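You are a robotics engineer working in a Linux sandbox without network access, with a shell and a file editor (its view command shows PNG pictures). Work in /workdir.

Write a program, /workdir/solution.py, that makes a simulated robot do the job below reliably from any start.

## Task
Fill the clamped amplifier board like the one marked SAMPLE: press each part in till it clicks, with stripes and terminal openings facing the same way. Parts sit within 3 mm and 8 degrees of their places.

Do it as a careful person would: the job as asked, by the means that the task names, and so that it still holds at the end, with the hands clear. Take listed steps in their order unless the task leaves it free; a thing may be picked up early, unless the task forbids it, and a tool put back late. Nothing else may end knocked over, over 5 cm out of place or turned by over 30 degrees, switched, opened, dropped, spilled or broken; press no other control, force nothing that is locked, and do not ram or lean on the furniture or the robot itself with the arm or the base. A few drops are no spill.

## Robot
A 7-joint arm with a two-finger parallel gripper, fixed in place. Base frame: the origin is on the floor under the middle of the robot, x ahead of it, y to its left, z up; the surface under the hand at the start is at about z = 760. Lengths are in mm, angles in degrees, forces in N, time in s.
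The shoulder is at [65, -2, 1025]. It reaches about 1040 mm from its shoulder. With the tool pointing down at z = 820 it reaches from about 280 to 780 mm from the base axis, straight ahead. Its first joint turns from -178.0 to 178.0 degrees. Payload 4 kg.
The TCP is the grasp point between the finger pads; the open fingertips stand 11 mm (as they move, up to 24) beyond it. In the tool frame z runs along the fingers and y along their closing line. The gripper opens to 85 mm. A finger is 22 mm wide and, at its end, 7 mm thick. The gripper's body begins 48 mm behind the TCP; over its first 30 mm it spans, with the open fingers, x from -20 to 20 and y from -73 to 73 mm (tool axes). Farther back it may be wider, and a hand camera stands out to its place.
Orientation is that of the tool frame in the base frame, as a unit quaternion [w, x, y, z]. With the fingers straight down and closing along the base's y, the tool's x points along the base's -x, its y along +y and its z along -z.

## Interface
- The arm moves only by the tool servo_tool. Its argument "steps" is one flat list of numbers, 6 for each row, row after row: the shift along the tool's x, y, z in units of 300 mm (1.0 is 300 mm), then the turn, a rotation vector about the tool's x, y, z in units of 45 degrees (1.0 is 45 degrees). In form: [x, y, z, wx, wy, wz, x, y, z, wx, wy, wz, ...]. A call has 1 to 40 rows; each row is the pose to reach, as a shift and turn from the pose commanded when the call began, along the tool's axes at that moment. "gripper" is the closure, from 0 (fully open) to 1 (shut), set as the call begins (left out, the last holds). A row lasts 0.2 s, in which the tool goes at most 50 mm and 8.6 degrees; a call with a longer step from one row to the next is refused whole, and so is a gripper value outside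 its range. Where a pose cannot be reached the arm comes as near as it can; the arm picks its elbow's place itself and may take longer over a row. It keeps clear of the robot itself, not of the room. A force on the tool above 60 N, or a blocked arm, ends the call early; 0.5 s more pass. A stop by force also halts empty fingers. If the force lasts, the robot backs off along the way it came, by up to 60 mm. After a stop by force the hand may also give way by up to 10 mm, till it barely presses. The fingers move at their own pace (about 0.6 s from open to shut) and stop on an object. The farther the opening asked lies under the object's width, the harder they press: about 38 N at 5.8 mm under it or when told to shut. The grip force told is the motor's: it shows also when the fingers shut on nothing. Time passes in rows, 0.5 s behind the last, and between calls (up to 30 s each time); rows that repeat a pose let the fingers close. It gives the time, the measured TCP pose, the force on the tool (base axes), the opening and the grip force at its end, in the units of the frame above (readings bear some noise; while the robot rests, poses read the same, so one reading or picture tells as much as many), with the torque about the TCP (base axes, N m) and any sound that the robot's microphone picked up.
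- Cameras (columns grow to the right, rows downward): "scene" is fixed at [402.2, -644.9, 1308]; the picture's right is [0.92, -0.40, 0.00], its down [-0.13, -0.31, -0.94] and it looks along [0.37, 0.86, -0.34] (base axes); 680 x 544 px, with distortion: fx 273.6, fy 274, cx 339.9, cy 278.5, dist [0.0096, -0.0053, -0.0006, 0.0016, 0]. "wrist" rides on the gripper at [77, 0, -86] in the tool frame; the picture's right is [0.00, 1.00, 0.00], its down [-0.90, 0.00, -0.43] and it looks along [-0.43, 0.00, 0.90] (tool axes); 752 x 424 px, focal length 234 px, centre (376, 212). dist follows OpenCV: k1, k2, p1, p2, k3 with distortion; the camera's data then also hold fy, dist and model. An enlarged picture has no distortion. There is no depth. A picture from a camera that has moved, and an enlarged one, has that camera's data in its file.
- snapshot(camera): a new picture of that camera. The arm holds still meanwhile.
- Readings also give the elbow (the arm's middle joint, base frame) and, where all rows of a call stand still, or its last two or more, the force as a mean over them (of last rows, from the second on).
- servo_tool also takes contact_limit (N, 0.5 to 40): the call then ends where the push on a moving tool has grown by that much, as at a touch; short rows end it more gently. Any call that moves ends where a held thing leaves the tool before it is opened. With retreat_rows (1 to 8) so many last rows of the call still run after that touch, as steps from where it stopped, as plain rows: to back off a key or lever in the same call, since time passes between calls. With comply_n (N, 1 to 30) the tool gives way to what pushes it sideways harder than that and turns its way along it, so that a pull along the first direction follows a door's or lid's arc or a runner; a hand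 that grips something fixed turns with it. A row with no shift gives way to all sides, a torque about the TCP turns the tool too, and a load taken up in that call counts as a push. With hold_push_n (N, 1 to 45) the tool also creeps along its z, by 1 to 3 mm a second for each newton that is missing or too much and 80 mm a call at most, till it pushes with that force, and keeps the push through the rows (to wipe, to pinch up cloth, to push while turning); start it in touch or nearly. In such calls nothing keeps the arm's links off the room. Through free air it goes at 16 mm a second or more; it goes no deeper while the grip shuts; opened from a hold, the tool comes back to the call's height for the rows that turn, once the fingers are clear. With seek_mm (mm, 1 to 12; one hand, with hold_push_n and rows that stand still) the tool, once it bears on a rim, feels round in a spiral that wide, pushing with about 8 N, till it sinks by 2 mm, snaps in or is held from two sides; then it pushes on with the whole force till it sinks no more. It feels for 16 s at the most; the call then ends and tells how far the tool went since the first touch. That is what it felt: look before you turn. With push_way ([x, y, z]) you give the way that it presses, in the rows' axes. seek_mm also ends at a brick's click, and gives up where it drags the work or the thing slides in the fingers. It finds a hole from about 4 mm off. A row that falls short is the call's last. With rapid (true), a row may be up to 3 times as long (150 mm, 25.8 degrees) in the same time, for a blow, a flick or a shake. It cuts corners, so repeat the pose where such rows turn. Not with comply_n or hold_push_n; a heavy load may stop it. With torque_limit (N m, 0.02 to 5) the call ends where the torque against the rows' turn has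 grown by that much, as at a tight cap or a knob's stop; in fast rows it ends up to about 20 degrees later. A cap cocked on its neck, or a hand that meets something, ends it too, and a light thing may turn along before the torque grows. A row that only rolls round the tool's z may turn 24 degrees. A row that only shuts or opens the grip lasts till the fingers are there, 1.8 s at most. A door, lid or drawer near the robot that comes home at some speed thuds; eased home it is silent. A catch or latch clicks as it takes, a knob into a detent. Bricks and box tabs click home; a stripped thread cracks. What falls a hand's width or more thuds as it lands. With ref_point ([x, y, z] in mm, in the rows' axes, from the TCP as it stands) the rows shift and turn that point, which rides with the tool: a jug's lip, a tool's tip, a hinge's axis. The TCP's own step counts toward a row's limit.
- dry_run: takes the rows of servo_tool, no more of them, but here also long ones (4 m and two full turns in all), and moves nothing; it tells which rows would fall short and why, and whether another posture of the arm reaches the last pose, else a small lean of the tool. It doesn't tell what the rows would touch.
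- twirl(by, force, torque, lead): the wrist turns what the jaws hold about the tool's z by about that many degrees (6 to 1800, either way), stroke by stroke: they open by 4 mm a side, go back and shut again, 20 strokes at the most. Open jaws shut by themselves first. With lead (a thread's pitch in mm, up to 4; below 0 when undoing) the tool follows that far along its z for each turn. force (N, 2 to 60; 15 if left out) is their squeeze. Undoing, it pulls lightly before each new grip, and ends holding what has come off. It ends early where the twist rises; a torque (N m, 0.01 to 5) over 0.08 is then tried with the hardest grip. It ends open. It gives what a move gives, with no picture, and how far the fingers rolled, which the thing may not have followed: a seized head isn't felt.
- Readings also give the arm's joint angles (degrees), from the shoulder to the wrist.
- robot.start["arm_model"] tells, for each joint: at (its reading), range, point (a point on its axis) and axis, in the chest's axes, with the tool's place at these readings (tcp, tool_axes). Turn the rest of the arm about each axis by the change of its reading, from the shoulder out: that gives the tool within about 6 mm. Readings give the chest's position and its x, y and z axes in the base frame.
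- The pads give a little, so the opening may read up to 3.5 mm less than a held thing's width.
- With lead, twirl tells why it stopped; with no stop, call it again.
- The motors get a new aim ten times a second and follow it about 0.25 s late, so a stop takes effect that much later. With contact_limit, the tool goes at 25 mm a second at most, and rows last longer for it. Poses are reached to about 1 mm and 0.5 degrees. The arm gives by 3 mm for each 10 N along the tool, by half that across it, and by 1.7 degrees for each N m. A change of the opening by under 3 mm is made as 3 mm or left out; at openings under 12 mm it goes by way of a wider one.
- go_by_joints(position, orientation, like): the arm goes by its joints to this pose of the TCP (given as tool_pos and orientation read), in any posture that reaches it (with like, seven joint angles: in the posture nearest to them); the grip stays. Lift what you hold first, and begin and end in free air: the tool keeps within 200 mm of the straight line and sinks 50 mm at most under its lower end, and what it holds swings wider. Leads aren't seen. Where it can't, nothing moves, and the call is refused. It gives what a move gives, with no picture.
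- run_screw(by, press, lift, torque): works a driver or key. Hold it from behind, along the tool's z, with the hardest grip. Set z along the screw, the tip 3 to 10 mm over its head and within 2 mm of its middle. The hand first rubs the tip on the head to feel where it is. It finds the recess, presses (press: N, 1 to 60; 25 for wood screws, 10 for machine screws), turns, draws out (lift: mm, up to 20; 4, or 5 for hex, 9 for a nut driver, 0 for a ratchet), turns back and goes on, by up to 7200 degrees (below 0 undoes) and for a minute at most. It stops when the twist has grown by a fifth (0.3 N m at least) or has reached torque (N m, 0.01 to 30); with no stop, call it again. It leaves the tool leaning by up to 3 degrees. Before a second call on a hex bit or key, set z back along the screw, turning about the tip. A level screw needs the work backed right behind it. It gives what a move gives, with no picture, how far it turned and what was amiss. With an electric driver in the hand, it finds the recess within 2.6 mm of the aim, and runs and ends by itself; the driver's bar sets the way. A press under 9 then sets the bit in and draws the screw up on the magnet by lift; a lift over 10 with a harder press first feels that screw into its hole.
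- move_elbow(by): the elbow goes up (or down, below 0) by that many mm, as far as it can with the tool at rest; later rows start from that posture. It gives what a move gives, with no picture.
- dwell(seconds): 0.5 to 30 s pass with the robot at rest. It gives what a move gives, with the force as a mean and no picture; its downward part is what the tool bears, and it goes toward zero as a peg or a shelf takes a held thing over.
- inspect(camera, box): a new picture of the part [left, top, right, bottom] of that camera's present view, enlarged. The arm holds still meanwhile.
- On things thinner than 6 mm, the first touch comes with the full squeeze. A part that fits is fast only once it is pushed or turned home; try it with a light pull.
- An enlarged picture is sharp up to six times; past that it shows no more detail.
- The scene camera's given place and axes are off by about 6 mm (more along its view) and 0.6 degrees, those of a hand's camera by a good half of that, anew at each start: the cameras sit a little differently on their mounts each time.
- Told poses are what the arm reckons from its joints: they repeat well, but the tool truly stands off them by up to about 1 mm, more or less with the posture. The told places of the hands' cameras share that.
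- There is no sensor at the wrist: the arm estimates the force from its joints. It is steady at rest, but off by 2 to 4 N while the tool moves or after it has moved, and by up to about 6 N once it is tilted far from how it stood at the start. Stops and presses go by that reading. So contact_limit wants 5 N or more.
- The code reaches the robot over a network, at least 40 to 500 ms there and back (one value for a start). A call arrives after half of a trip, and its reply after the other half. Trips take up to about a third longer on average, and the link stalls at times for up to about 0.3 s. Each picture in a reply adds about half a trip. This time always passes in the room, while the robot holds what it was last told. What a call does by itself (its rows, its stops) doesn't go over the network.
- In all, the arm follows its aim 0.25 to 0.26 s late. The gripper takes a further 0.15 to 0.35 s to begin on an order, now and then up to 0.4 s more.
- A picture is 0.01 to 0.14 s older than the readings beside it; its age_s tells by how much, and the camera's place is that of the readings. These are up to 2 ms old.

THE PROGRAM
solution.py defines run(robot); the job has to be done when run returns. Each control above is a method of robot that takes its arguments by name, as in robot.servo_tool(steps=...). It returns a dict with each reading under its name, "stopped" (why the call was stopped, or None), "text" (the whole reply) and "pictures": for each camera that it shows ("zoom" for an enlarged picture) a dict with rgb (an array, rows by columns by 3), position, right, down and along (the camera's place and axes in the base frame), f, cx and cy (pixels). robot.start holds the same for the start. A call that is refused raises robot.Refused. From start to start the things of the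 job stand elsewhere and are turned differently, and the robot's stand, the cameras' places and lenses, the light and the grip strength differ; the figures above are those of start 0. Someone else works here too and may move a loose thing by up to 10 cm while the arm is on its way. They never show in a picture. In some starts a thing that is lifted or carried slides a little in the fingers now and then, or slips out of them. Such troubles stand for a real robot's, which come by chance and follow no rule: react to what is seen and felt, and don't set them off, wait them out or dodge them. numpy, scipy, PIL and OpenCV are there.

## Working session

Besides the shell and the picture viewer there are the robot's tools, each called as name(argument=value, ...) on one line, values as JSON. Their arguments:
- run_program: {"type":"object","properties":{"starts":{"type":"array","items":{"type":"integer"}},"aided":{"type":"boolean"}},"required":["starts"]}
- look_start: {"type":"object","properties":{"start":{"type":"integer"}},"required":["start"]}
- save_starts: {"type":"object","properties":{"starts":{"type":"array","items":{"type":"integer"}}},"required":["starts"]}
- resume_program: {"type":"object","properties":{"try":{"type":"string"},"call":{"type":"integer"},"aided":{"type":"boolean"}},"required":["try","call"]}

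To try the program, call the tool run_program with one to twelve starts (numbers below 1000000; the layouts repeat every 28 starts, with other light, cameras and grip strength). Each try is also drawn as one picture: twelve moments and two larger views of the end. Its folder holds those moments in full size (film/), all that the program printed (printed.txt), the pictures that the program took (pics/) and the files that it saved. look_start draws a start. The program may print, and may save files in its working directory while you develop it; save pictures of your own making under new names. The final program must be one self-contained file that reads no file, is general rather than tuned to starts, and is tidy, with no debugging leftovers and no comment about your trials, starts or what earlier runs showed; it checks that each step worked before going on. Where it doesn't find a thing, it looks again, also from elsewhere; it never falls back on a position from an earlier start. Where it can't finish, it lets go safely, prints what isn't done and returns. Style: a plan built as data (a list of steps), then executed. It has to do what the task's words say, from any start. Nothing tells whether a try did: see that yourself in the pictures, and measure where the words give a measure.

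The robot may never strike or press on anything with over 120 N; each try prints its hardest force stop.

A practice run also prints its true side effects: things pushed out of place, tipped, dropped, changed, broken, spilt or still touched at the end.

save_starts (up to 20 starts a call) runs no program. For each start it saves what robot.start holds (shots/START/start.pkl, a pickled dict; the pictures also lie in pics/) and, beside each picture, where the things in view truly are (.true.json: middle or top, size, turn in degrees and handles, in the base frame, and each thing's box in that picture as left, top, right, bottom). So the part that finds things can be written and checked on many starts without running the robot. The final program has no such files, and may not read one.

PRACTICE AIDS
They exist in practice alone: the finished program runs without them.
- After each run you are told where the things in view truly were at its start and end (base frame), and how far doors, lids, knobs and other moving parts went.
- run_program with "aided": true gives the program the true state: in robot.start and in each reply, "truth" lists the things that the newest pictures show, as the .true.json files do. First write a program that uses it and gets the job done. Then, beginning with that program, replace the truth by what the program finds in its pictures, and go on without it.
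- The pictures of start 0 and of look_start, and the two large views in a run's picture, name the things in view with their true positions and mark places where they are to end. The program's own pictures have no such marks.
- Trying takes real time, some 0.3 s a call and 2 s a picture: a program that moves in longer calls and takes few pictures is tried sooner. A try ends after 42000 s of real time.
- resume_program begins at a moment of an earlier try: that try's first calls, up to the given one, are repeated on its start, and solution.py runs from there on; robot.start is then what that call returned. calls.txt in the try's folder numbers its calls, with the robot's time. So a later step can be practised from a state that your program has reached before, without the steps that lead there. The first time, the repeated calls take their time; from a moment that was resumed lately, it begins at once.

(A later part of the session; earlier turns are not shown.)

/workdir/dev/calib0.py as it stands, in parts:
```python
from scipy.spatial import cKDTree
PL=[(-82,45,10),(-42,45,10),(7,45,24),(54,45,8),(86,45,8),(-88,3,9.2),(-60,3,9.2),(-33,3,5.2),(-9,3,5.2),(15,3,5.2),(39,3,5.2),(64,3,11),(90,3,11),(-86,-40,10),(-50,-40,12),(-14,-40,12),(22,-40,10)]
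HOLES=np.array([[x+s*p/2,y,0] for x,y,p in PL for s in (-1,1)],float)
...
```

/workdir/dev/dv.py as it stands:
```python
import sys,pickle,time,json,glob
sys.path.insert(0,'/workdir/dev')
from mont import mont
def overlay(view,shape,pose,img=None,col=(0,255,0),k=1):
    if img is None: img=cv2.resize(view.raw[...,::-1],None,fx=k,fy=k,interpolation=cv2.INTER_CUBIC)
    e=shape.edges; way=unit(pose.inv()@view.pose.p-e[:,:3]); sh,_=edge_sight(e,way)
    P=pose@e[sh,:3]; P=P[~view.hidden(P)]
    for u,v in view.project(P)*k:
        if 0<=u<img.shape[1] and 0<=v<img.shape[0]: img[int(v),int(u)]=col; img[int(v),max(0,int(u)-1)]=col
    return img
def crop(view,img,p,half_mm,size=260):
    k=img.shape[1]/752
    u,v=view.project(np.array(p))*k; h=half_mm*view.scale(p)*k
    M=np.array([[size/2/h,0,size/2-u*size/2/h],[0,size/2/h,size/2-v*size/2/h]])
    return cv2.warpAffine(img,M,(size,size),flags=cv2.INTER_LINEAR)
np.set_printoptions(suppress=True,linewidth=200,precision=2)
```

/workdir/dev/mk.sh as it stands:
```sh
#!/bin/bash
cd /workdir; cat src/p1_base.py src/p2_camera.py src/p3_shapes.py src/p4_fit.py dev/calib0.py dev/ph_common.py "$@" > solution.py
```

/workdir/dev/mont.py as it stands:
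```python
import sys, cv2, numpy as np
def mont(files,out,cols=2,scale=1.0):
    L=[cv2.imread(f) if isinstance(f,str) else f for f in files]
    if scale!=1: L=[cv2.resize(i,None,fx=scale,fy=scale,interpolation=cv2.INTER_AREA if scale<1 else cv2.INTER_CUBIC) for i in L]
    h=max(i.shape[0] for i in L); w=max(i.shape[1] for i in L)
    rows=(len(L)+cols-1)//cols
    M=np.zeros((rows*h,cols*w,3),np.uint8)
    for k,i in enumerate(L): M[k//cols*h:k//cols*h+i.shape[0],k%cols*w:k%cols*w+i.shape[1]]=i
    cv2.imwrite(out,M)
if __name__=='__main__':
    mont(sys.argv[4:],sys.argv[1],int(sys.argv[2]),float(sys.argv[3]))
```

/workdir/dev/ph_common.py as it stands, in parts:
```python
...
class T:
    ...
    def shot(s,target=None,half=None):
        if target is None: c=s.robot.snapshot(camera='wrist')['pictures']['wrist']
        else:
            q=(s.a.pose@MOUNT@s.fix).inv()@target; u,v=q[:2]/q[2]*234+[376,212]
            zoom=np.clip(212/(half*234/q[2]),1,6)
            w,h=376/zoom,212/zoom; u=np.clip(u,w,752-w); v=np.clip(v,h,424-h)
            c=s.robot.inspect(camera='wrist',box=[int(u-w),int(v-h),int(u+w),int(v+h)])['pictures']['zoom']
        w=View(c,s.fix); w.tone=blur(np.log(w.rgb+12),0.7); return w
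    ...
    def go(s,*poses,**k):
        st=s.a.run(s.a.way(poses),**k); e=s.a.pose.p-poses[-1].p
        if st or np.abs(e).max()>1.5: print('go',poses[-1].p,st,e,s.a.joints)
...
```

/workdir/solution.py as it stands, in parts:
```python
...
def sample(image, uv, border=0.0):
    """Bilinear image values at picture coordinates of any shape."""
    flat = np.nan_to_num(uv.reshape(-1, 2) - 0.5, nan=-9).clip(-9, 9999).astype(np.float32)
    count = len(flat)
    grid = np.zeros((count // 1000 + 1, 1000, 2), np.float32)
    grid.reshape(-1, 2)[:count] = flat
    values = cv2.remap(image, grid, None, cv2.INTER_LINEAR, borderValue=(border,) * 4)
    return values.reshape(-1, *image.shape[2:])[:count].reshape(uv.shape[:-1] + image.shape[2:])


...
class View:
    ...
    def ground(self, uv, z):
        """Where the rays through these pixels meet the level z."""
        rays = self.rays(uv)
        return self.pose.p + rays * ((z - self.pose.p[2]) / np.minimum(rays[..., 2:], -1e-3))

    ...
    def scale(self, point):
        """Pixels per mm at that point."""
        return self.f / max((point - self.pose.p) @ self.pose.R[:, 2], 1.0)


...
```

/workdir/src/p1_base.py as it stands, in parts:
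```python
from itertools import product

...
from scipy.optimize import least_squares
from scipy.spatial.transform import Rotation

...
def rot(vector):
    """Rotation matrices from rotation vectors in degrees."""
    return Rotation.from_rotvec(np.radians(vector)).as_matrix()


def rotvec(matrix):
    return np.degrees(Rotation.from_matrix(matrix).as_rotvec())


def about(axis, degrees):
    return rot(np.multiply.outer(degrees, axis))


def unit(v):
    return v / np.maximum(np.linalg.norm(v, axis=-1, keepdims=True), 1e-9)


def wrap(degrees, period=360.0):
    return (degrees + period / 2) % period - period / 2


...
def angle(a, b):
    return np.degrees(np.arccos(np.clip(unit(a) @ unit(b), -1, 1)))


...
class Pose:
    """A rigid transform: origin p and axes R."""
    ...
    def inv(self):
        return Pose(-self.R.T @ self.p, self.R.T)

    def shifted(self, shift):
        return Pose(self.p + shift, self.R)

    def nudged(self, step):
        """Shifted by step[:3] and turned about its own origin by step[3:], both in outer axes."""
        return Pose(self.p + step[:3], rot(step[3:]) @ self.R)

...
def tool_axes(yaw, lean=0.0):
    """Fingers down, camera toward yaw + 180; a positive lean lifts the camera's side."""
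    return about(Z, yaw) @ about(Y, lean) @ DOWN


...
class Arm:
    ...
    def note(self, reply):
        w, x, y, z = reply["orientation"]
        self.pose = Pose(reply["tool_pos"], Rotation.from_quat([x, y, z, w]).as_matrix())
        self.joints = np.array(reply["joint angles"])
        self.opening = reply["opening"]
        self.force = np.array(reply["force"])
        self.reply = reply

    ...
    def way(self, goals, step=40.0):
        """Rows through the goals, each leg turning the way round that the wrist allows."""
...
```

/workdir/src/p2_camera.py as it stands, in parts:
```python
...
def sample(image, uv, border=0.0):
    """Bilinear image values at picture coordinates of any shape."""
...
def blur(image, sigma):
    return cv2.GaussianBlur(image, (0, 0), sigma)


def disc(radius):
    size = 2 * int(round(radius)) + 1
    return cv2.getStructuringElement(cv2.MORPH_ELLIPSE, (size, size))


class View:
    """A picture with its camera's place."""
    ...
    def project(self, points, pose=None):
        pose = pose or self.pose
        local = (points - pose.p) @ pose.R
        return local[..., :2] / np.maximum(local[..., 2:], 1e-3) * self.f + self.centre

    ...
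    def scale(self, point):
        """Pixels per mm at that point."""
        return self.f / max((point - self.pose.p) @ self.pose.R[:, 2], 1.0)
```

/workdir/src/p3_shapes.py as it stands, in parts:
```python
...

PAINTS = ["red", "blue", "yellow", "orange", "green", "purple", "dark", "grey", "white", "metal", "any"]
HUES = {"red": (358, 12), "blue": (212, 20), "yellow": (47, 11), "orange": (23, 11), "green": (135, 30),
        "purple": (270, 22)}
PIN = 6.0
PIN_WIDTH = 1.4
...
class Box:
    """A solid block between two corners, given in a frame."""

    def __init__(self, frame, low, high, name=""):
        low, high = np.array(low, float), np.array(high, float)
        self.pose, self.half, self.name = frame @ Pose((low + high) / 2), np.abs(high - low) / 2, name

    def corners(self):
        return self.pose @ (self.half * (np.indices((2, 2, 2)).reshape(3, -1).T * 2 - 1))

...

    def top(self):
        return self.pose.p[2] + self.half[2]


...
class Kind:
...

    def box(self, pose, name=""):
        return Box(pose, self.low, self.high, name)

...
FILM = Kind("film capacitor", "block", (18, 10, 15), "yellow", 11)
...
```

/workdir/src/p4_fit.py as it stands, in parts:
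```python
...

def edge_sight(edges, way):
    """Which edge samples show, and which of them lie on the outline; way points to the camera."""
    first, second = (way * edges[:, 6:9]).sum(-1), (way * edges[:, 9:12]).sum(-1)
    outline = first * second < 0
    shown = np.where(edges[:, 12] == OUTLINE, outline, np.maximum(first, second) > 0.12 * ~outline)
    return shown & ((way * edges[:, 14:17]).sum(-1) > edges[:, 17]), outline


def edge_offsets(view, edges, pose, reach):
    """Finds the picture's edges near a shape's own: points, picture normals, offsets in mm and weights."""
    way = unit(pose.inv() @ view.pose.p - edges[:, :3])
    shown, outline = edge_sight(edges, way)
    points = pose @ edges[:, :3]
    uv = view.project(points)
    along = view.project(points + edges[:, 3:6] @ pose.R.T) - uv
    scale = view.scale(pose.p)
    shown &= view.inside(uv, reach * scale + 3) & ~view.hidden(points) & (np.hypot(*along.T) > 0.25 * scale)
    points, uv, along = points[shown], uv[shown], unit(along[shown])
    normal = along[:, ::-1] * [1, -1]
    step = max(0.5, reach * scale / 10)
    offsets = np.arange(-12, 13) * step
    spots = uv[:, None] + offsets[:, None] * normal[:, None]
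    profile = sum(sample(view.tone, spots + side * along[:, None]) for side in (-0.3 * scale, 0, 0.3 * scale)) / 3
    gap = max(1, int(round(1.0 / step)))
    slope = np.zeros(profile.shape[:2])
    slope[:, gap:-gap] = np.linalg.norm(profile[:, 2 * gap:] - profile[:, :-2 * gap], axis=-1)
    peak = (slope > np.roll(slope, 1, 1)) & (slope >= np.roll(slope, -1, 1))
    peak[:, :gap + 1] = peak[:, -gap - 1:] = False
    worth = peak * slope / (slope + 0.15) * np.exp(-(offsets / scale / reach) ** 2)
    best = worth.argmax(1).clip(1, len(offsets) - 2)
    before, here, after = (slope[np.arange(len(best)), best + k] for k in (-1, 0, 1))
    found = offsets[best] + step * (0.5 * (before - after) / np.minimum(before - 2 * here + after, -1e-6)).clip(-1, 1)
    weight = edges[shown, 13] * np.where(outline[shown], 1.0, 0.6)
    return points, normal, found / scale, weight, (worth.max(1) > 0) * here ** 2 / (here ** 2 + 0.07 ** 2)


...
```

resume_program(try="011_start5", call=48)

```text
start 5: the program ran to its end; ended at 166 s after 80 calls; force stops 0; side effects: none; picture: runs/013_start5/film.png
truly, at the start (base frame, mm): red plug fuse middle [565.0, 157.0, 763.0], turned -66.0 degrees; blue plug fuse middle [609.0, 108.0, 763.0], turned 72.0 degrees; yellow film capacitor middle [750.0, 113.0, 765.0], turned -116.0 degrees; yellow film capacitor middle [675.0, 249.0, 779.0], turned -134.0 degrees; grey terminal block middle [858.0, 164.0, 766.0], turned -140.0 degrees; grey terminal block middle [632.0, 418.0, 766.0], turned -73.0 degrees; orange relay middle [545.0, 211.0, 768.0], turned -125.0 degrees; orange relay middle [468.0, 238.0, 768.0], turned -22.0 degrees; copper choke middle [666.0, 380.0, 769.0], turned 38.0 degrees; copper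 choke middle [743.0, 38.0, 769.0], turned -108.0 degrees; slim green capacitor middle [505.0, 270.0, 766.0], turned 21.0 degrees; slim green capacitor middle [685.0, 130.0, 782.0], turned 45.0 degrees; slim purple capacitor middle [693.0, 57.0, 766.0], turned 145.0 degrees; slim purple capacitor middle [713.0, 340.0, 766.0], turned 26.0 degrees; heat sink middle [548.0, 314.0, 776.0], turned -139.0 degrees; large black capacitor middle [474.0, 314.0, 777.0], turned -174.0 degrees
truly, at the end (base frame, mm): red plug fuse middle [565.0, 157.0, 763.0], turned -66.0 degrees; blue plug fuse middle [609.0, 108.0, 763.0], turned 72.0 degrees; yellow film capacitor middle [750.0, 112.0, 765.0], turned -117.0 degrees; yellow film capacitor middle [533.0, 393.0, 788.0], turned 135.0 degrees; grey terminal block middle [632.0, 418.0, 766.0], turned -73.0 degrees; orange relay middle [545.0, 211.0, 768.0], turned -125.0 degrees; orange relay middle [468.0, 238.0, 768.0], turned -22.0 degrees; copper choke middle [666.0, 380.0, 769.0], turned 38.0 degrees; copper choke middle [743.0, 38.0, 769.0], turned -108.0 degrees; slim green capacitor middle [505.0, 270.0, 766.0], turned 21.0 degrees; slim green capacitor middle [685.0, 130.0, 782.0], turned 45.0 degrees; slim purple capacitor middle [693.0, 57.0, 766.0], turned 145.0 degrees; heat sink middle [548.0, 314.0, 776.0], turned -139.0 degrees; large black capacitor middle [474.0, 314.0, 777.0], turned -174.0 degrees; large black capacitor middle [790.0, 256.0, 772.0], turned 41.0 degrees; ribbed silver knob middle [688.0, 179.0, 780.0], turned 73.0 degrees
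7 0.03 5.16] F [0.42 0.42 1.8 ] stopped in row 7:  
(0, 1) hover err [ 0.01 -0.68  7.37] end [-0.2   0.19  5.17] F [ 1.06 -0.49  1.4 ] stopped in row 7:  
(0, 1.5) hover err [-0.05 -0.39  8.74] end [0.05 1.29 5.71] F [-0.21 -0.07  1.  ] stopped in row 7:  
(0, 2.2) hover err [0.26 0.26 7.9 ] end [0.28 2.77 5.58] F [-0.07  1.2   1.9 ] stopped in row 7:  
go [532.74 391.69 835.2 ] None [-1.54  0.21 -0.2 ] [ 61.8  59.4  52.4  65.9 -45.3  74.3 -58.2]
(0, -1) hover err [-0.49 -0.92  8.04] end [-0.07 -0.85  2.24] F [0.49 2.48 1.6 ]  
(0, -1.5) hover err [-0.23 -0.96  8.05] end [-0.12 -2.13  5.62] F [ 1.13 -0.14  1.5 ] stopped in row 7:  
(0, -2.2) hover err [-0.02 -0.79  8.43] end [-0.15 -3.3   5.83] F [0.28 0.28 1.6 ] stopped in row 7:  
(1, 0) hover err [ 0.02 -0.45  7.92] end [ 0.03 -0.03  1.97] F [-1.84 -1.7   4.5 ]  
(1.5, 0) hover err [ 0.51 -0.    7.51] end [1.71 0.06 5.63] F [-0.21 -0.21  3.1 ] stopped in row 6:  
(2.2, 0) hover err [ 0.05 -1.24  7.6 ] end [ 2.72 -1.04  5.61] F [-0.    0.28  2.1 ] stopped in row 7:  
(-1, 0) hover err [-0.11 -0.03  7.79] end [-0.67 -0.16  2.28] F [-0.21  0.64  1.9 ]  
(-1.5, 0) hover err [ 0.04 -0.7   8.09] end [-0.69 -0.31  2.11] F [3.82 0.43 3.  ]  
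(-2.2, 0) hover err [ 0.24 -0.58  8.5 ] end [-2.04 -0.25  5.61] F [0.28 0.   1.8 ] stopped in row 5:  
in [63.54  3.24 29.51] err [ 0.39 -0.03 -0.9 ] F [-0.21 -2.05  4.9 ]  
z 0.5 [63.54  3.24 29.41] err [ 0.39 -0.03 -1.3 ] F [-0.07 -2.33  6.8 ]  
z 0.0 [63.54  3.38 29.41] err [ 0.39 -0.18 -1.8 ] F [-0.14 -2.12  6.8 ]  
z -0.5 [63.54  3.38 29.41] err [ 0.39 -0.18 -2.3 ] F [-0.14 -2.12  6.7 ]  
z -1.0 [63.54  3.38 29.31] err [ 0.39 -0.18 -2.7 ] F [-0.28 -2.97  8.3 ]  
z -1.5 [63.54  3.38 29.31] err [ 0.39 -0.18 -3.2 ] F [-0.35 -2.9   8.3 ]  
z -2.0 [63.68  3.1  28.31] err [ 0.25  0.11 -2.7 ] F [-0.14 -3.25  8.6 ]  snap
push [63.68  3.1  28.31] err [ 0.25  0.11 -2.7 ] F [ -1.55 -11.46  29.5 ]  
open [63.75  2.88 28.11] err [-0.07  0.21  0.2 ] F [ 0.28 -1.13  1.5 ]  
go [533.1 392.3 870.7] fell short [ -0.6   0.9 -16.9] [ 59.7  56.8  47.4  63.8 -40.   74.7 -61.4]
time_s: 165.5
tool_pos: [532.5, 393.2, 853.8]
orientation: [0.0, 0.924, -0.383, -0.003]
force: [0.7, 1.1, -0.3]
torque: [-0.05, 0.09, -0.08]
opening: 19.8
grasp_force: 0.0
joint angles: [59.7, 56.8, 47.4, 63.8, -40.0, 74.7, -61.4]
elbow: [246.1, 302.1, 1250.9]
joints allow a turn about the tool's z of: [120.0, -280.0]
chest position: [-0.1, -0.0, 1024.9]
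chest axes: [[1.0, 0.0, 0.0], [0.0, 1.0, 0.0], [0.0, 0.0, 1.0]]
```

```bash
cd /workdir
cat > dev/ph5.py <<'E'
def run(robot):
    st=dict(pickle.load(open('/workdir/shots/5/start.pkl','rb'))); st.update(robot.start); robot.start=st
    t=T(robot); a=t.a; t.fix=Pose().nudged(np.array([0.72,1.2,6.37,0.19,0.38,-0.17])); t.board=b=Pose([486,435.36,782.59],about(Z,-45.024)); t.yb=45
    KEYS=set(a.reply)|{'mean force'}
    def say(tag): print(tag,a.reply['time_s'],b.inv()@a.pose.p,'err',b.R.T@(a.aim.p-a.pose.p),'F',b.R.T@a.force,a.opening,{k:a.reply[k] for k in a.reply if k not in KEYS})
    def raw(rows,**k): a.note(robot.servo_tool(steps=[v for r in rows for v in (0,0,r/300,0,0,0)],**k))
    kind=FILM; place=(64,3)
    rel=Pose([0,0,27.9],tool_axes(0)).inv()
    t.go(a.aim.shifted(Z*40))
    goal=b@Pose([*place,0],about(Z,180))@rel.inv()
    g=goal.shifted(b.R@[1.2,1.5,0])
    t.go(g.shifted(Z*50),g.shifted(Z*25)); a.run([g.shifted(Z*k) for k in (20,15,12,10,9,8.5,8,8)])
    a.run([g.shifted(Z*k) for k in (7,6,5,4,3,2,1.5)],contact_limit=5); say('touch')
    raw([0,0],hold_push_n=25,seek_mm=3); say('seek'); print(a.reply['stopped'])
    raw([0,0]); say('still')
    raw([-2,-2]); say('up 2')
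    raw([-2,-2]); say('up 2')
    raw([0],gripper=.77); say('open')
    raw([0,0]); say('still')
    raw([-10,-10]); say('up 10')
    raw([-10,-10]); say('up 10')
    raw([-15,-30]); say('up 30')
    raw([0,0]); say('still')
    t.a.aim=t.a.pose
    # tracking scatter for different approach styles
    rng=np.random.default_rng(0)
    for name,hs in (('quick',(15,8)),('2x',(15,8,8)),('4x',(15,8,8,8,8)),('8x',(15,8,8,8,8,8,8,8,8)),('slow',(20,15,12,10,9,8.5,8,8))):
        E=[]
        for i in range(6):
            g=b@Pose([rng.uniform(-90,90),rng.uniform(-40,40),90],tool_axes(rng.choice([0,180])))
            a.run(a.way([g.shifted(Z*30)])+[g.shifted(Z*k) for k in hs]); v=t.shot(g.p,30); E.append(b.R.T@(v.tool.p-g.p)-[0,0,8])
        print(name,np.mean(E,0),np.std(E,0))
E
dev/mk.sh dev/ph5.py
```

```text
(no output)
```

resume_program(try="011_start5", call=48)

```text
start 5: the program ran to its end; ended at 238 s after 87 calls; force stops 0; side effects: none; picture: runs/014_start5/film.png
truly, at the start (base frame, mm): red plug fuse middle [565.0, 157.0, 763.0], turned -66.0 degrees; blue plug fuse middle [609.0, 108.0, 763.0], turned 72.0 degrees; yellow film capacitor middle [750.0, 113.0, 765.0], turned -116.0 degrees; yellow film capacitor middle [675.0, 249.0, 779.0], turned -134.0 degrees; grey terminal block middle [858.0, 164.0, 766.0], turned -140.0 degrees; grey terminal block middle [632.0, 418.0, 766.0], turned -73.0 degrees; orange relay middle [545.0, 211.0, 768.0], turned -125.0 degrees; orange relay middle [468.0, 238.0, 768.0], turned -22.0 degrees; copper choke middle [666.0, 380.0, 769.0], turned 38.0 degrees; copper choke middle [743.0, 38.0, 769.0], turned -108.0 degrees; slim green capacitor middle [505.0, 270.0, 766.0], turned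 21.0 degrees; slim green capacitor middle [685.0, 130.0, 782.0], turned 45.0 degrees; slim purple capacitor middle [693.0, 57.0, 766.0], turned 145.0 degrees; slim purple capacitor middle [713.0, 340.0, 766.0], turned 26.0 degrees; heat sink middle [548.0, 314.0, 776.0], turned -139.0 degrees; large black capacitor middle [474.0, 314.0, 777.0], turned -174.0 degrees
truly, at the end (base frame, mm): red plug fuse middle [565.0, 157.0, 763.0], turned -66.0 degrees; blue plug fuse middle [609.0, 108.0, 763.0], turned 72.0 degrees; yellow film capacitor middle [533.0, 393.0, 788.0], turned 135.0 degrees; grey terminal block middle [632.0, 418.0, 766.0], turned -73.0 degrees; orange relay middle [545.0, 211.0, 768.0], turned -125.0 degrees; orange relay middle [468.0, 238.0, 768.0], turned -22.0 degrees; copper choke middle [666.0, 380.0, 769.0], turned 38.0 degrees; copper choke middle [743.0, 38.0, 769.0], turned -108.0 degrees; slim green capacitor middle [505.0, 270.0, 766.0], turned 21.0 degrees; slim green capacitor middle [685.0, 130.0, 782.0], turned 45.0 degrees; slim purple capacitor middle [693.0, 57.0, 766.0], turned 145.0 degrees; slim purple capacitor middle [713.0, 340.0, 766.0], turned 26.0 degrees; heat sink middle [548.0, 314.0, 776.0], turned -139.0 degrees; large black capacitor middle [474.0, 314.0, 777.0], turned -174.0 degrees; ribbed silver knob middle [688.0, 179.0, 780.0], turned 73.0 degrees; brown capacitor middle [682.0, 414.0, 776.0], turned -45.0 degrees
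touch 82.6 [65.09  5.78 33.31] err [0. 0. 0.] F [-0.71  0.14  1.8 ] 9.9 {'stopped in row 7': "the force on the tool changed by as much as was asked; the commanded pose now lies on the row's line, as far along as the tool got"}
seek 88.8 [63.75  3.31 28.41] err [1.34 2.48 4.9 ] F [2.19 1.49 1.6 ] 9.9 {'the tool went since the first touch': [-2.8, -0.6, -5.0], 'heard': 'snap', 'stopped in row 2': 'it sank and bears again, or is held from two sides; the commanded pose is now the measured one'}
stopped in row 2: it sank and bears again, or is held from two sides; the commanded pose is now the measured one
still 89.8 [63.75  3.31 28.41] err [1.34 2.48 4.9 ] F [2.12 1.13 1.3 ] 9.9 {}
up 2 90.9 [63.75  3.31 28.41] err [1.34 2.48 4.9 ] F [ 2.05  1.63 -1.2 ] 9.9 {}
up 2 91.9 [63.75  3.31 28.41] err [1.34 2.48 4.9 ] F [ 1.98  2.12 -6.4 ] 9.9 {}
open 94.0 [63.61  3.45 28.71] err [1.48 2.33 4.6 ] F [1.91 0.92 1.1 ] 19.8 {}
still 95.0 [63.75  3.31 28.31] err [1.34 2.48 5.  ] F [1.91 0.92 1.1 ] 19.8 {}
up 10 96.0 [63.33  3.17 41.71] err [ 1.77  2.62 -8.4 ] F [ 0.07 -0.35  1.1 ] 19.8 {}
up 10 97.1 [63.68  3.66 51.41] err [  1.41   2.12 -18.1 ] F [0.07 0.21 0.4 ] 19.8 {}
up 30 98.1 [64.88  3.87 81.81] err [  0.21   1.91 -48.5 ] F [1.13 1.56 1.1 ] 19.8 {}
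still 99.1 [64.39  4.09 81.61] err [  0.71   1.7  -48.3 ] F [1.2  1.63 1.3 ] 19.8 {}
quick [-0.44 -0.59  0.04] [0.32 0.29 0.22]
2x [-0.35 -0.49  0.11] [0.29 0.37 0.11]
4x [-0.37 -0.39  0.18] [0.14 0.26 0.29]
8x [-0.36 -0.58  0.3 ] [0.26 0.2  0.16]
slow [-0.14 -0.42  0.39] [0.29 0.31 0.32]
```

```bash
cd /workdir
cat > dev/t7.py <<'E'
for f in ('src/p1_base.py','src/p2_camera.py','src/p3_shapes.py','src/p4_fit.py','dev/dv.py'): exec(open(f).read())
cal=pickle.load(open('/tmp/cal.pkl','rb')); ims=[]
def ramp(x,a,b): return np.clip((x-a)/(b-a),0,1)
for s,i in ((0,15),(1,13),(2,17),(3,10),(4,14),(5,16)):
    dd=pickle.load(open(f'runs/008_start{s}/out.pkl','rb')); fx=Pose(*cal[s][:2]); b=Pose(*cal[s][2:])
    o=View(dd['views'][0]['cam'],fx)
    P=b@np.array([[x,y,-21.6] for x in range(100,480,6) for y in (-140,-130,-120,-110,90,100,110)]); c=np.median(sample(o.rgb,o.project(P)),0); print(s,c)
    v=View(dd['views'][i]['cam'],fx,180/c); sc=v.scale(b@[270,0,-20])
    tone=blur(np.log(v.rgb+12),1.2)
    gx,gy=cv2.Sobel(tone,-1,1,0,scale=1/8),cv2.Sobel(tone,-1,0,1,scale=1/8)
    mag=np.sqrt((gx**2+gy**2).sum(-1)); noise=np.median(mag); print(sc,noise)
    edge=(mag>2.2*noise+0.012).astype('u1')
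    edge=cv2.morphologyEx(edge,cv2.MORPH_CLOSE,disc(2))
    n,lab,st,_=cv2.connectedComponentsWithStats(1-edge,connectivity=4)
    t=blur(v.rgb,1.5)+1; r,g,bl=t[...,0],t[...,1],t[...,2]
    pink=(r>1.13*g)&(bl>1.02*g)&(g>0.5*r)&(r>70)&(r>bl)
    neutral=(t.max(-1)<1.16*t.min(-1))&(g>75)
    big=(st[:,4]>700*sc*sc); big[0]=False
    bg=(big[lab]&neutral)|pink
    fg=cv2.morphologyEx((~bg).astype('u1'),cv2.MORPH_OPEN,disc(2.2*sc))
    fg=cv2.erode(fg,disc(2))
    im=np.clip(v.rgb[...,::-1],0,255).astype('u1'); im[fg!=cv2.erode(fg,disc(1))]=(0,255,0); im[fg==0]=im[fg==0]*.7
    ims.append(im)
mont(ims,'/tmp/m.png',2,1)
E
python dev/t7.py
```

```text
0 [116.58 112.2  106.37]
1.5259695807320635 0.012815847
1 [174.63 164.64 159.55]
1.847886117402699 0.011665384
2 [190.25 188.16 191.95]
1.5735768893596354 0.009259358
3 [162.48 156.68 152.53]
2.5255505142337555 0.01378634
4 [178.5  171.43 169.15]
1.9143740326672545 0.009758616
5 [176.12 169.01 165.17]
1.5772983111847303 0.01286627
```

View /tmp/m.png

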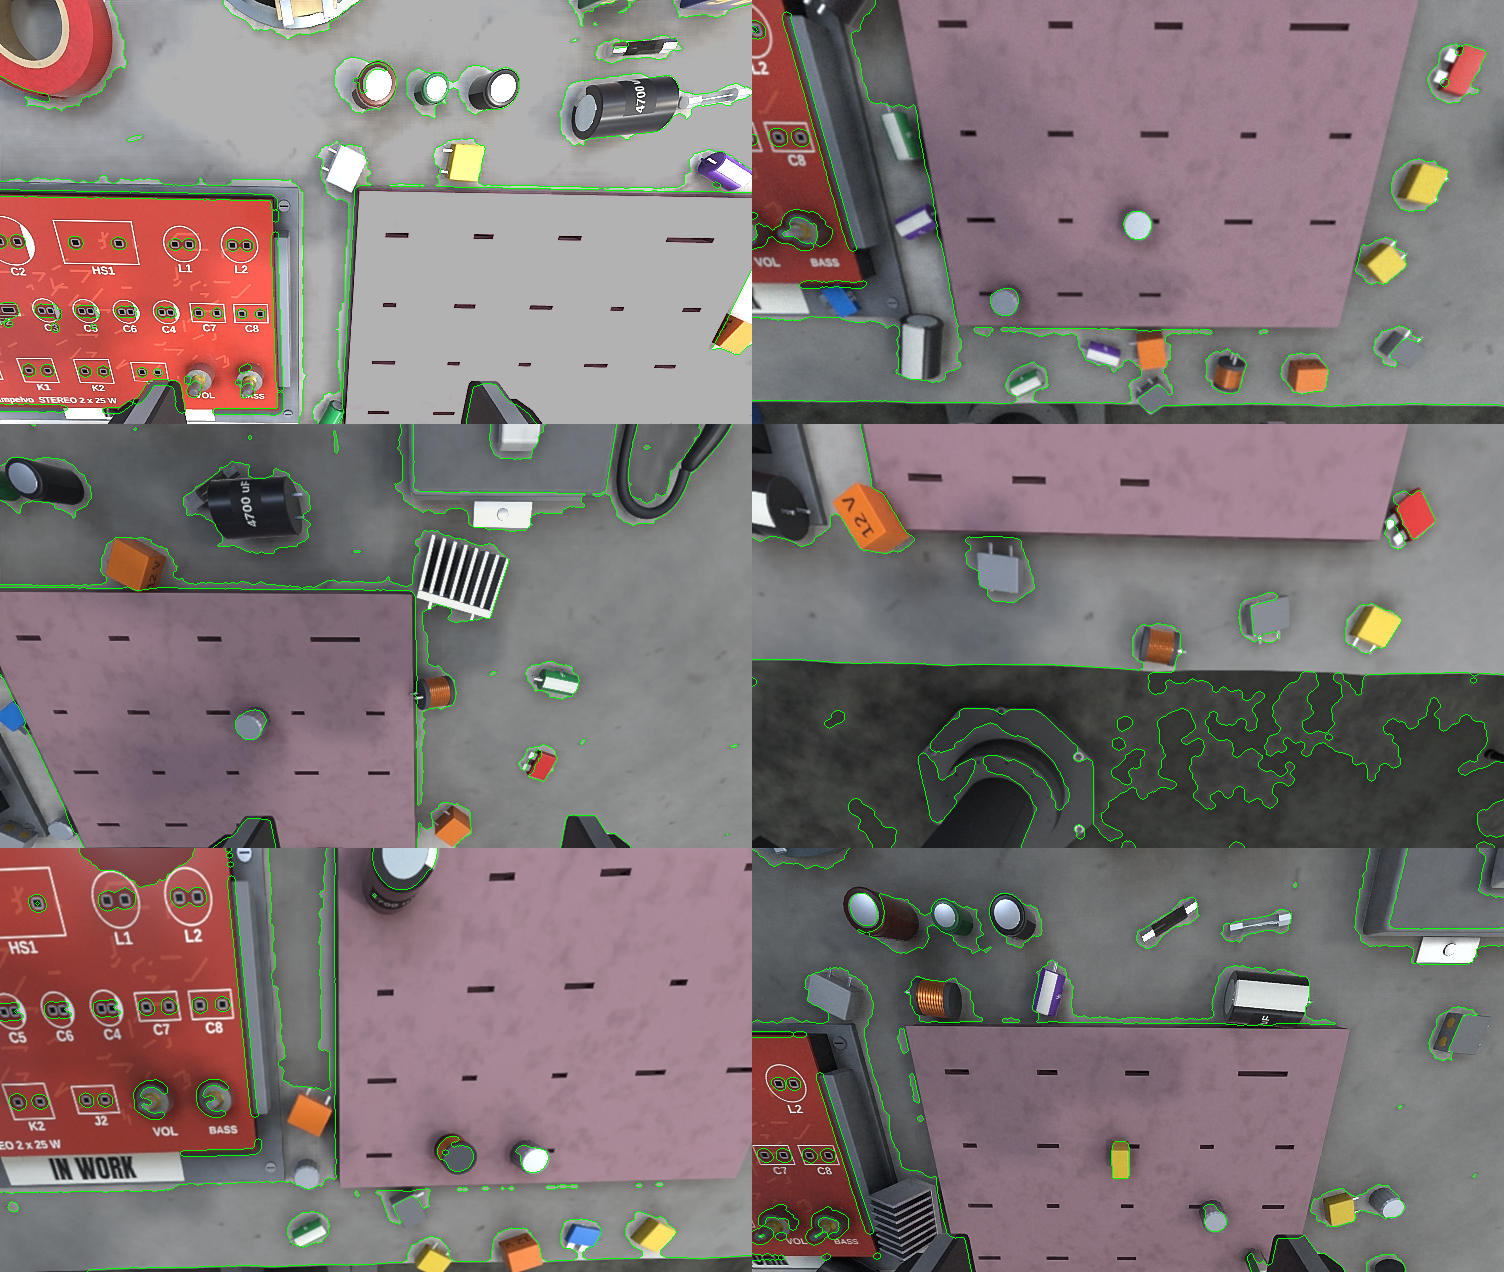

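```bash
cd /workdir; cat > src/p2_camera.py <<'E'


# ---------------------------------------------------------------- pictures

MOUNT = Pose([76.8, 0, -85.9], about(Y, -25.5) @ about(Z, 90))
WIDTH, HEIGHT, FOCAL = 752, 424, 234.0
PAINTS = ["red", "blue", "yellow", "orange", "green", "purple", "dark", "grey", "white", "metal", "any"]
HUES = {"red": (358, 13), "blue": (212, 18), "yellow": (48, 13), "orange": (22, 13), "green": (135, 40),
        "purple": (270, 26)}


def sample(image, uv, border=0.0):
    """Bilinear image values at picture coordinates of any shape."""
    flat = np.nan_to_num(uv.reshape(-1, 2) - 0.5, nan=-9).clip(-9, 9999).astype(np.float32)
    count = len(flat)
    grid = np.zeros((count // 1000 + 1, 1000, 2), np.float32)
    grid.reshape(-1, 2)[:count] = flat
    values = cv2.remap(image, grid, None, cv2.INTER_LINEAR, borderValue=(border,) * 4)
    return values.reshape(-1, *image.shape[2:])[:count].reshape(uv.shape[:-1] + image.shape[2:])


def blur(image, sigma):
    return cv2.GaussianBlur(image, (0, 0), sigma)


def disc(radius):
    span = np.arange(-int(radius), int(radius) + 1)
    return (np.hypot(*np.meshgrid(span, span)) <= radius + 0.3).astype(np.uint8)


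def morph(mask, operation, radius):
    return cv2.morphologyEx(mask.astype(np.uint8), operation, disc(radius)) > 0


def ramp(values, zero, one):
    return np.clip((values - zero) / (one - zero), 0, 1)


def pink(rgb):
    r, g, b = np.moveaxis(rgb + 1.0, -1, 0)
    return (r > 1.12 * g) & (b > g + 0.15 * (r - g)) & (b < 1.05 * r) & (g > 0.55 * r) & (r > 60)


def crimson(rgb):
    r, g, b = np.moveaxis(rgb + 1.0, -1, 0)
    return (r > 1.4 * g) & (r > 1.35 * b) & (r > 45) & ~pink(rgb)


class View:
    """A picture with its camera's place, and the maps that are made from it."""

    def __init__(self, picture, correction=Pose(), balance=1.0):
        axes = np.array([picture["right"], picture["down"], picture["along"]]).T
        told = Pose(picture["position"], rot(rotvec(axes)))
        self.pose, self.tool = told @ correction, told @ MOUNT.inv()
        self.f, self.centre = picture["f"], np.array([picture["cx"], picture["cy"]])
        self.raw = picture["rgb"]
        rgb = self.raw * balance
        self.rgb = (rgb * 185 / max(np.percentile(rgb[::4, ::4].max(-1), 75), 30)).astype(np.float32)
        self.size = np.array(rgb.shape[1::-1])

    def project(self, points, pose=None):
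        pose = pose or self.pose
        local = (points - pose.p) @ pose.R
        return local[..., :2] / np.maximum(local[..., 2:], 1e-3) * self.f + self.centre

    def rays(self, uv):
        flat = (uv - self.centre) / self.f
        return np.concatenate([flat, np.ones_like(flat[..., :1])], -1) @ self.pose.R.T

    def ground(self, uv, z):
        """Where the rays through these pixels meet the level z."""
        rays = self.rays(uv)
        return self.pose.p + rays * ((z - self.pose.p[2]) / np.minimum(rays[..., 2:], -1e-3))

    def inside(self, uv, rim=2):
        return ((uv > rim) & (uv < self.size - rim)).all(-1)

    def scale(self, point):
        """Pixels per mm at that point."""
        return self.f / max((point - self.pose.p) @ self.pose.R[:, 2], 1.0)

    def furnish(self, blocks, target):
        """Notes for each pixel which known block it shows, how far that is off, and its paint."""
        self.zoom = self.scale(target)
        rays = self.rays(np.moveaxis(np.indices(self.size // 2).T * 2.0 + 1, 0, 0))
        depth, owner = np.full(rays.shape[:2], 3000, np.float32), np.zeros(rays.shape[:2], np.uint8)
        for number, block in enumerate(blocks, 1):
            uv = self.project(block.corners()) / 2
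            (left, top), (right, bottom) = np.clip([uv.min(0), uv.max(0) + 2], 0, self.size // 2).astype(int)
            window = np.s_[top:bottom, left:right]
            reach = block.hit(self.pose.p, rays[window])
            owner[window][reach < depth[window]] = number
            depth[window] = np.minimum(depth[window], reach)
        self.depth, owner = (image.repeat(2, 0).repeat(2, 1) for image in (depth, owner))
        self.backdrop = np.array(["dark"] + [block.paint for block in blocks])[owner]
        return self

    def hidden(self, points):
        """Whether known blocks stand between the camera and the points."""
        u, v = np.moveaxis(np.clip(self.project(points), 0, self.size - 1).astype(int), -1, 0)
        return self.depth[v, u] < (points - self.pose.p) @ self.pose.R[:, 2] - 2.5

    def shows(self, points, rim=2):
        return self.inside(self.project(points), rim) & ~self.hidden(points)

    @cached_property
    def tone(self):
        return blur(np.log(self.rgb + 12), max(0.7, 0.13 * self.zoom))

    @cached_property
    def slopes(self):
        """The strength of the picture's edges against its grain, and twice their normals' angle."""
        smooth = blur(self.tone, max(0.7, 0.13 * self.zoom))
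        across, down = cv2.Sobel(smooth, -1, 1, 0), cv2.Sobel(smooth, -1, 0, 1)
        xx, xy, yy = (across * across).sum(-1), (across * down).sum(-1), (down * down).sum(-1)
        size = np.sqrt(xx + yy)
        return size / (np.median(size[::3, ::3]) + 0.03 / max(1, 0.2 * self.zoom)), np.arctan2(2 * xy, xx - yy)

    @cached_property
    def edges(self):
        """Edge directions as double-angle vectors, spread widely and narrowly."""
        size, double = self.slopes
        pixels = np.indices(self.size).T + 0.5
        step = np.stack([np.cos(double / 2), np.sin(double / 2)], -1)
        ridge = (size > sample(size, pixels + step)) & (size >= sample(size, pixels - step))
        strength = ridge * ramp(size, 1.1, 3.5) * (self.backdrop != "hand")
        lines = (strength[..., None] * np.stack([np.cos(double), np.sin(double)], -1)).astype(np.float32)
        maps = []
        for sigma in (1.3 * self.zoom, max(1.0, 0.4 * self.zoom)):
            spread = blur(lines, sigma) * np.float32(2.5 * sigma)
            maps.append(spread / np.maximum(np.linalg.norm(spread, axis=-1, keepdims=True), 1))
        return maps

    @cached_property
    def bare(self):
        """Where the bare table or the bare foam shows."""
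        smooth = blur(self.rgb, 1.5)
        walls = morph(self.slopes[0] > 1.9, cv2.MORPH_CLOSE, 2)
        _, labels, stats, _ = cv2.connectedComponentsWithStats((~walls).astype(np.uint8), connectivity=4)
        wide = (stats[:, 4] > 600 * self.zoom ** 2) & (np.bincount(labels[self.backdrop == "table"], None, len(stats)) > 50)
        neutral = (smooth.max(-1) < 1.2 * smooth.min(-1)) & (smooth[..., 1] > 65)
        bare = (wide[labels] & ~walls & neutral) | (pink(smooth) & (self.backdrop == "foam"))
        return ~morph(morph(~bare, cv2.MORPH_OPEN, min(2.2 * self.zoom, 9)), cv2.MORPH_ERODE, 2)

    @cached_property
    def paints(self):
        """For each paint: 1 where it stands out from the backdrop, 0 where it tells nothing, -1 where it is absent."""
        hue, saturation, value = cv2.split(cv2.cvtColor(blur(self.rgb, 0.8), cv2.COLOR_RGB2HSV))
        vivid = ramp(saturation, 0.24, 0.4) * ramp(value, 15, 35)
        match = {name: vivid * ramp(np.abs(wrap(hue - middle)), 1.4 * width, 0.8 * width)
                 for name, (middle, width) in HUES.items()}
        neutral = ramp(saturation, 0.36, 0.2) * ~pink(self.rgb)
        match["dark"] = ramp(value, 125, 85) * ramp(saturation * value, 45, 25)
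        match["grey"] = match["metal"] = neutral * ramp(value, 35, 65)
        match["white"] = neutral * ramp(value, 70, 130)
        match["any"] = np.maximum(match["dark"], neutral)
        maps = []
        for name in PAINTS:
            news = np.where(self.backdrop == name, 0.15, 1.0)
            if name not in HUES:
                news = np.where(self.bare, -0.3, np.where(self.backdrop == "dark", np.minimum(news, 0.5), news))
            maps.append(match[name] * (1 + news) - 1)
        return np.stack(maps, -1).astype(np.float32)
E
python - <<'E'
import re
p='/workdir/src/p3_shapes.py'; s=open(p).read()
s=s.replace('''PAINTS = ["red", "blue", "yellow", "orange", "green", "purple", "dark", "grey", "white", "metal", "any"]
HUES = {"red": (358, 12), "blue": (212, 20), "yellow": (47, 11), "orange": (23, 11), "green": (135, 30),
        "purple": (270, 22)}
''','')
s=s.replace('''    def __init__(self, frame, low, high, name=""):
        low, high = np.array(low, float), np.array(high, float)
        self.pose, self.half, self.name = frame @ Pose((low + high) / 2), np.abs(high - low) / 2, name
''','''    def __init__(self, frame, low, high, paint=""):
        low, high = np.array(low, float), np.array(high, float)
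        self.pose, self.half, self.paint = frame @ Pose((low + high) / 2), np.abs(high - low) / 2, paint
''')
s=s.replace('''    def top(self):
''','''    def hit(self, origin, rays):
        """After how many of their own lengths the rays enter the block."""
        start, slope = self.pose.inv() @ origin, 1 / (rays @ self.pose.R + 1e-9)
        middle, span = -start * slope, self.half * np.abs(slope)
        enter, leave = (middle - span).max(-1), (middle + span).min(-1)
        return np.where((enter < leave) & (enter > 0), enter, np.inf)

    def top(self):
''')
s=s.replace('''    def box(self, pose, name=""):
        return Box(pose, self.low, self.high, name)''','''    def box(self, pose):
        return Box(pose, self.low, self.high)''')
open(p,'w').write(s)
p='/workdir/src/p1_base.py'; s=open(p).read()
s=s.replace("from itertools import product","from functools import cached_property\nfrom itertools import product").replace("from scipy.spatial.transform","from scipy.spatial import cKDTree\nfrom scipy.spatial.transform")
open(p,'w').write(s)
E
cat > src/p3b_hand.py <<'E'


# ---------------------------------------------------------------- the hand's shape

FINGER = 11.0
PAD = 34.0


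def tip_reach(opening):
    """How far the fingertips stand beyond the TCP."""
    return np.sqrt(57.15 ** 2 - (opening / 2 - 6) ** 2) - 34.2


def finger_blocks(opening):
    """Corners of the blocks that make up both fingers, in the tool frame."""
    half, tip = opening / 2, tip_reach(opening)
    blocks = [([-FINGER, half, tip - 38], [FINGER, half + 7, tip]),
              ([-8, half + 7, tip - 40], [8, half + 13, tip - 7]),
              ([-15, max(0, half - 10), -50], [15, half + 29, tip - 38])]
    return [(np.multiply(low, [1, side, 1]), np.multiply(high, [1, side, 1])) for low, high in blocks for side in (-1, 1)]


def palm_blocks(opening):
    """Corners of the blocks that make up the hand's body, its camera and the wrist."""
    side = max(opening / 2 + 52, 50)
    return [([-21, -side, -80], [21, side, -46]), ([-40, -45, -135], [40, 45, -74]),
            ([-54, -25, -115], [-28, 25, -76]), ([40, -17, -114], [90, 17, -77]), ([60, -17, -114], [98, 17, -92]),
            ([-48, -48, -165], [80, 48, -128]), ([-50, -50, -340], [50, 50, -160])]
E
cat >> src/p4_fit.py <<'E'


def rate(shape, R, p, views, narrow=False):
    """How well a shape explains the pictures in each of many poses: near 1 for the true one."""
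    skin, edges = shape.skin, shape.edges
    R, paint = R.astype(np.float32), skin[:, 7].astype(int)
    sums = np.zeros((4, len(R)))
    for view in views:
        axes = view.pose.R.T.astype(np.float32) @ R
        origin = ((p - view.pose.p) @ view.pose.R).astype(np.float32)
        way = -unit(((origin + axes @ skin[:, :3].mean(0))[:, None] @ axes)[:, 0])

        def pixels(pose, point):
            x, y, z = ((axes[:, k] @ point.T + origin[:, k, None])[pose] for k in range(3))
            x, y = x / z, y / z
            u, v = (x * view.f + view.centre[0]).astype(int), (y * view.f + view.centre[1]).astype(int)
            within = (u >= 0) & (u < view.size[0]) & (v >= 0) & (v < view.size[1])
            index = (v * view.size[0] + u) * within
            return x, y, index, within & (view.depth.ravel()[index] > z - 2.5)

        facing = way @ skin[:, 3:6].T
        which = np.nonzero(facing > 0.15)
        _, _, index, shown = pixels(which, skin[:, :3])
        weight = facing[which] * skin[which[1], 6]
        value = view.paints.reshape(-1, len(PAINTS))[index, paint[which[1]]]
        sums[:2] += [np.bincount(which[0], w, len(R)) for w in (weight * shown * value, weight * (0.25 + 0.75 * shown))]

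        which = np.nonzero(edge_sight(edges, lambda columns: way @ columns.T)[0])
        x, y, index, shown = pixels(which, edges[:, :3])
        along_x, along_y, along_z = ((axes[:, k] @ edges[:, 3:6].T)[which] for k in range(3))
        du, dv = along_x - x * along_z, along_y - y * along_z
        length = np.hypot(du, dv) + 1e-6
        cos, sin = view.edges[narrow].reshape(-1, 2)[index].T
        value = np.maximum(((dv * dv - du * du) * cos - 2 * du * dv * sin) / length ** 2, -0.2)
        weight = edges[which[1], 13] * np.minimum(length, 1)
        sums[2:] += [np.bincount(which[0], w, len(R)) for w in (weight * shown * value, weight * (0.25 + 0.75 * shown))]
    return 0.4 * sums[0] / (sums[1] + 1e-6) + 0.8 * sums[2] / (sums[3] + 1e-6)
E
python - <<'E'
p='/workdir/src/p4_fit.py'; s=open(p).read()
s=s.replace('''def edge_sight(edges, way):
    """Which edge samples show, and which of them lie on the outline; way points to the camera."""
    first, second = (way * edges[:, 6:9]).sum(-1), (way * edges[:, 9:12]).sum(-1)
''','''def edge_sight(edges, facing):
    """Which edge samples show, and which lie on the outline; facing gives cosines with the way to the camera."""
    first, second = facing(edges[:, 6:9]), facing(edges[:, 9:12])
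''').replace("((way * edges[:, 14:17]).sum(-1) > edges[:, 17])","(facing(edges[:, 14:17]) > edges[:, 17])").replace("shown, outline = edge_sight(edges, way)","shown, outline = edge_sight(edges, lambda columns: (way * columns).sum(1))")
open(p,'w').write(s)
p='/workdir/dev/dv.py'; s=open(p).read()
s=s.replace("edge_sight(e,way)","edge_sight(e,lambda c:(way*c).sum(1))")
open(p,'w').write(s)
E
```

```text
(no output)
```

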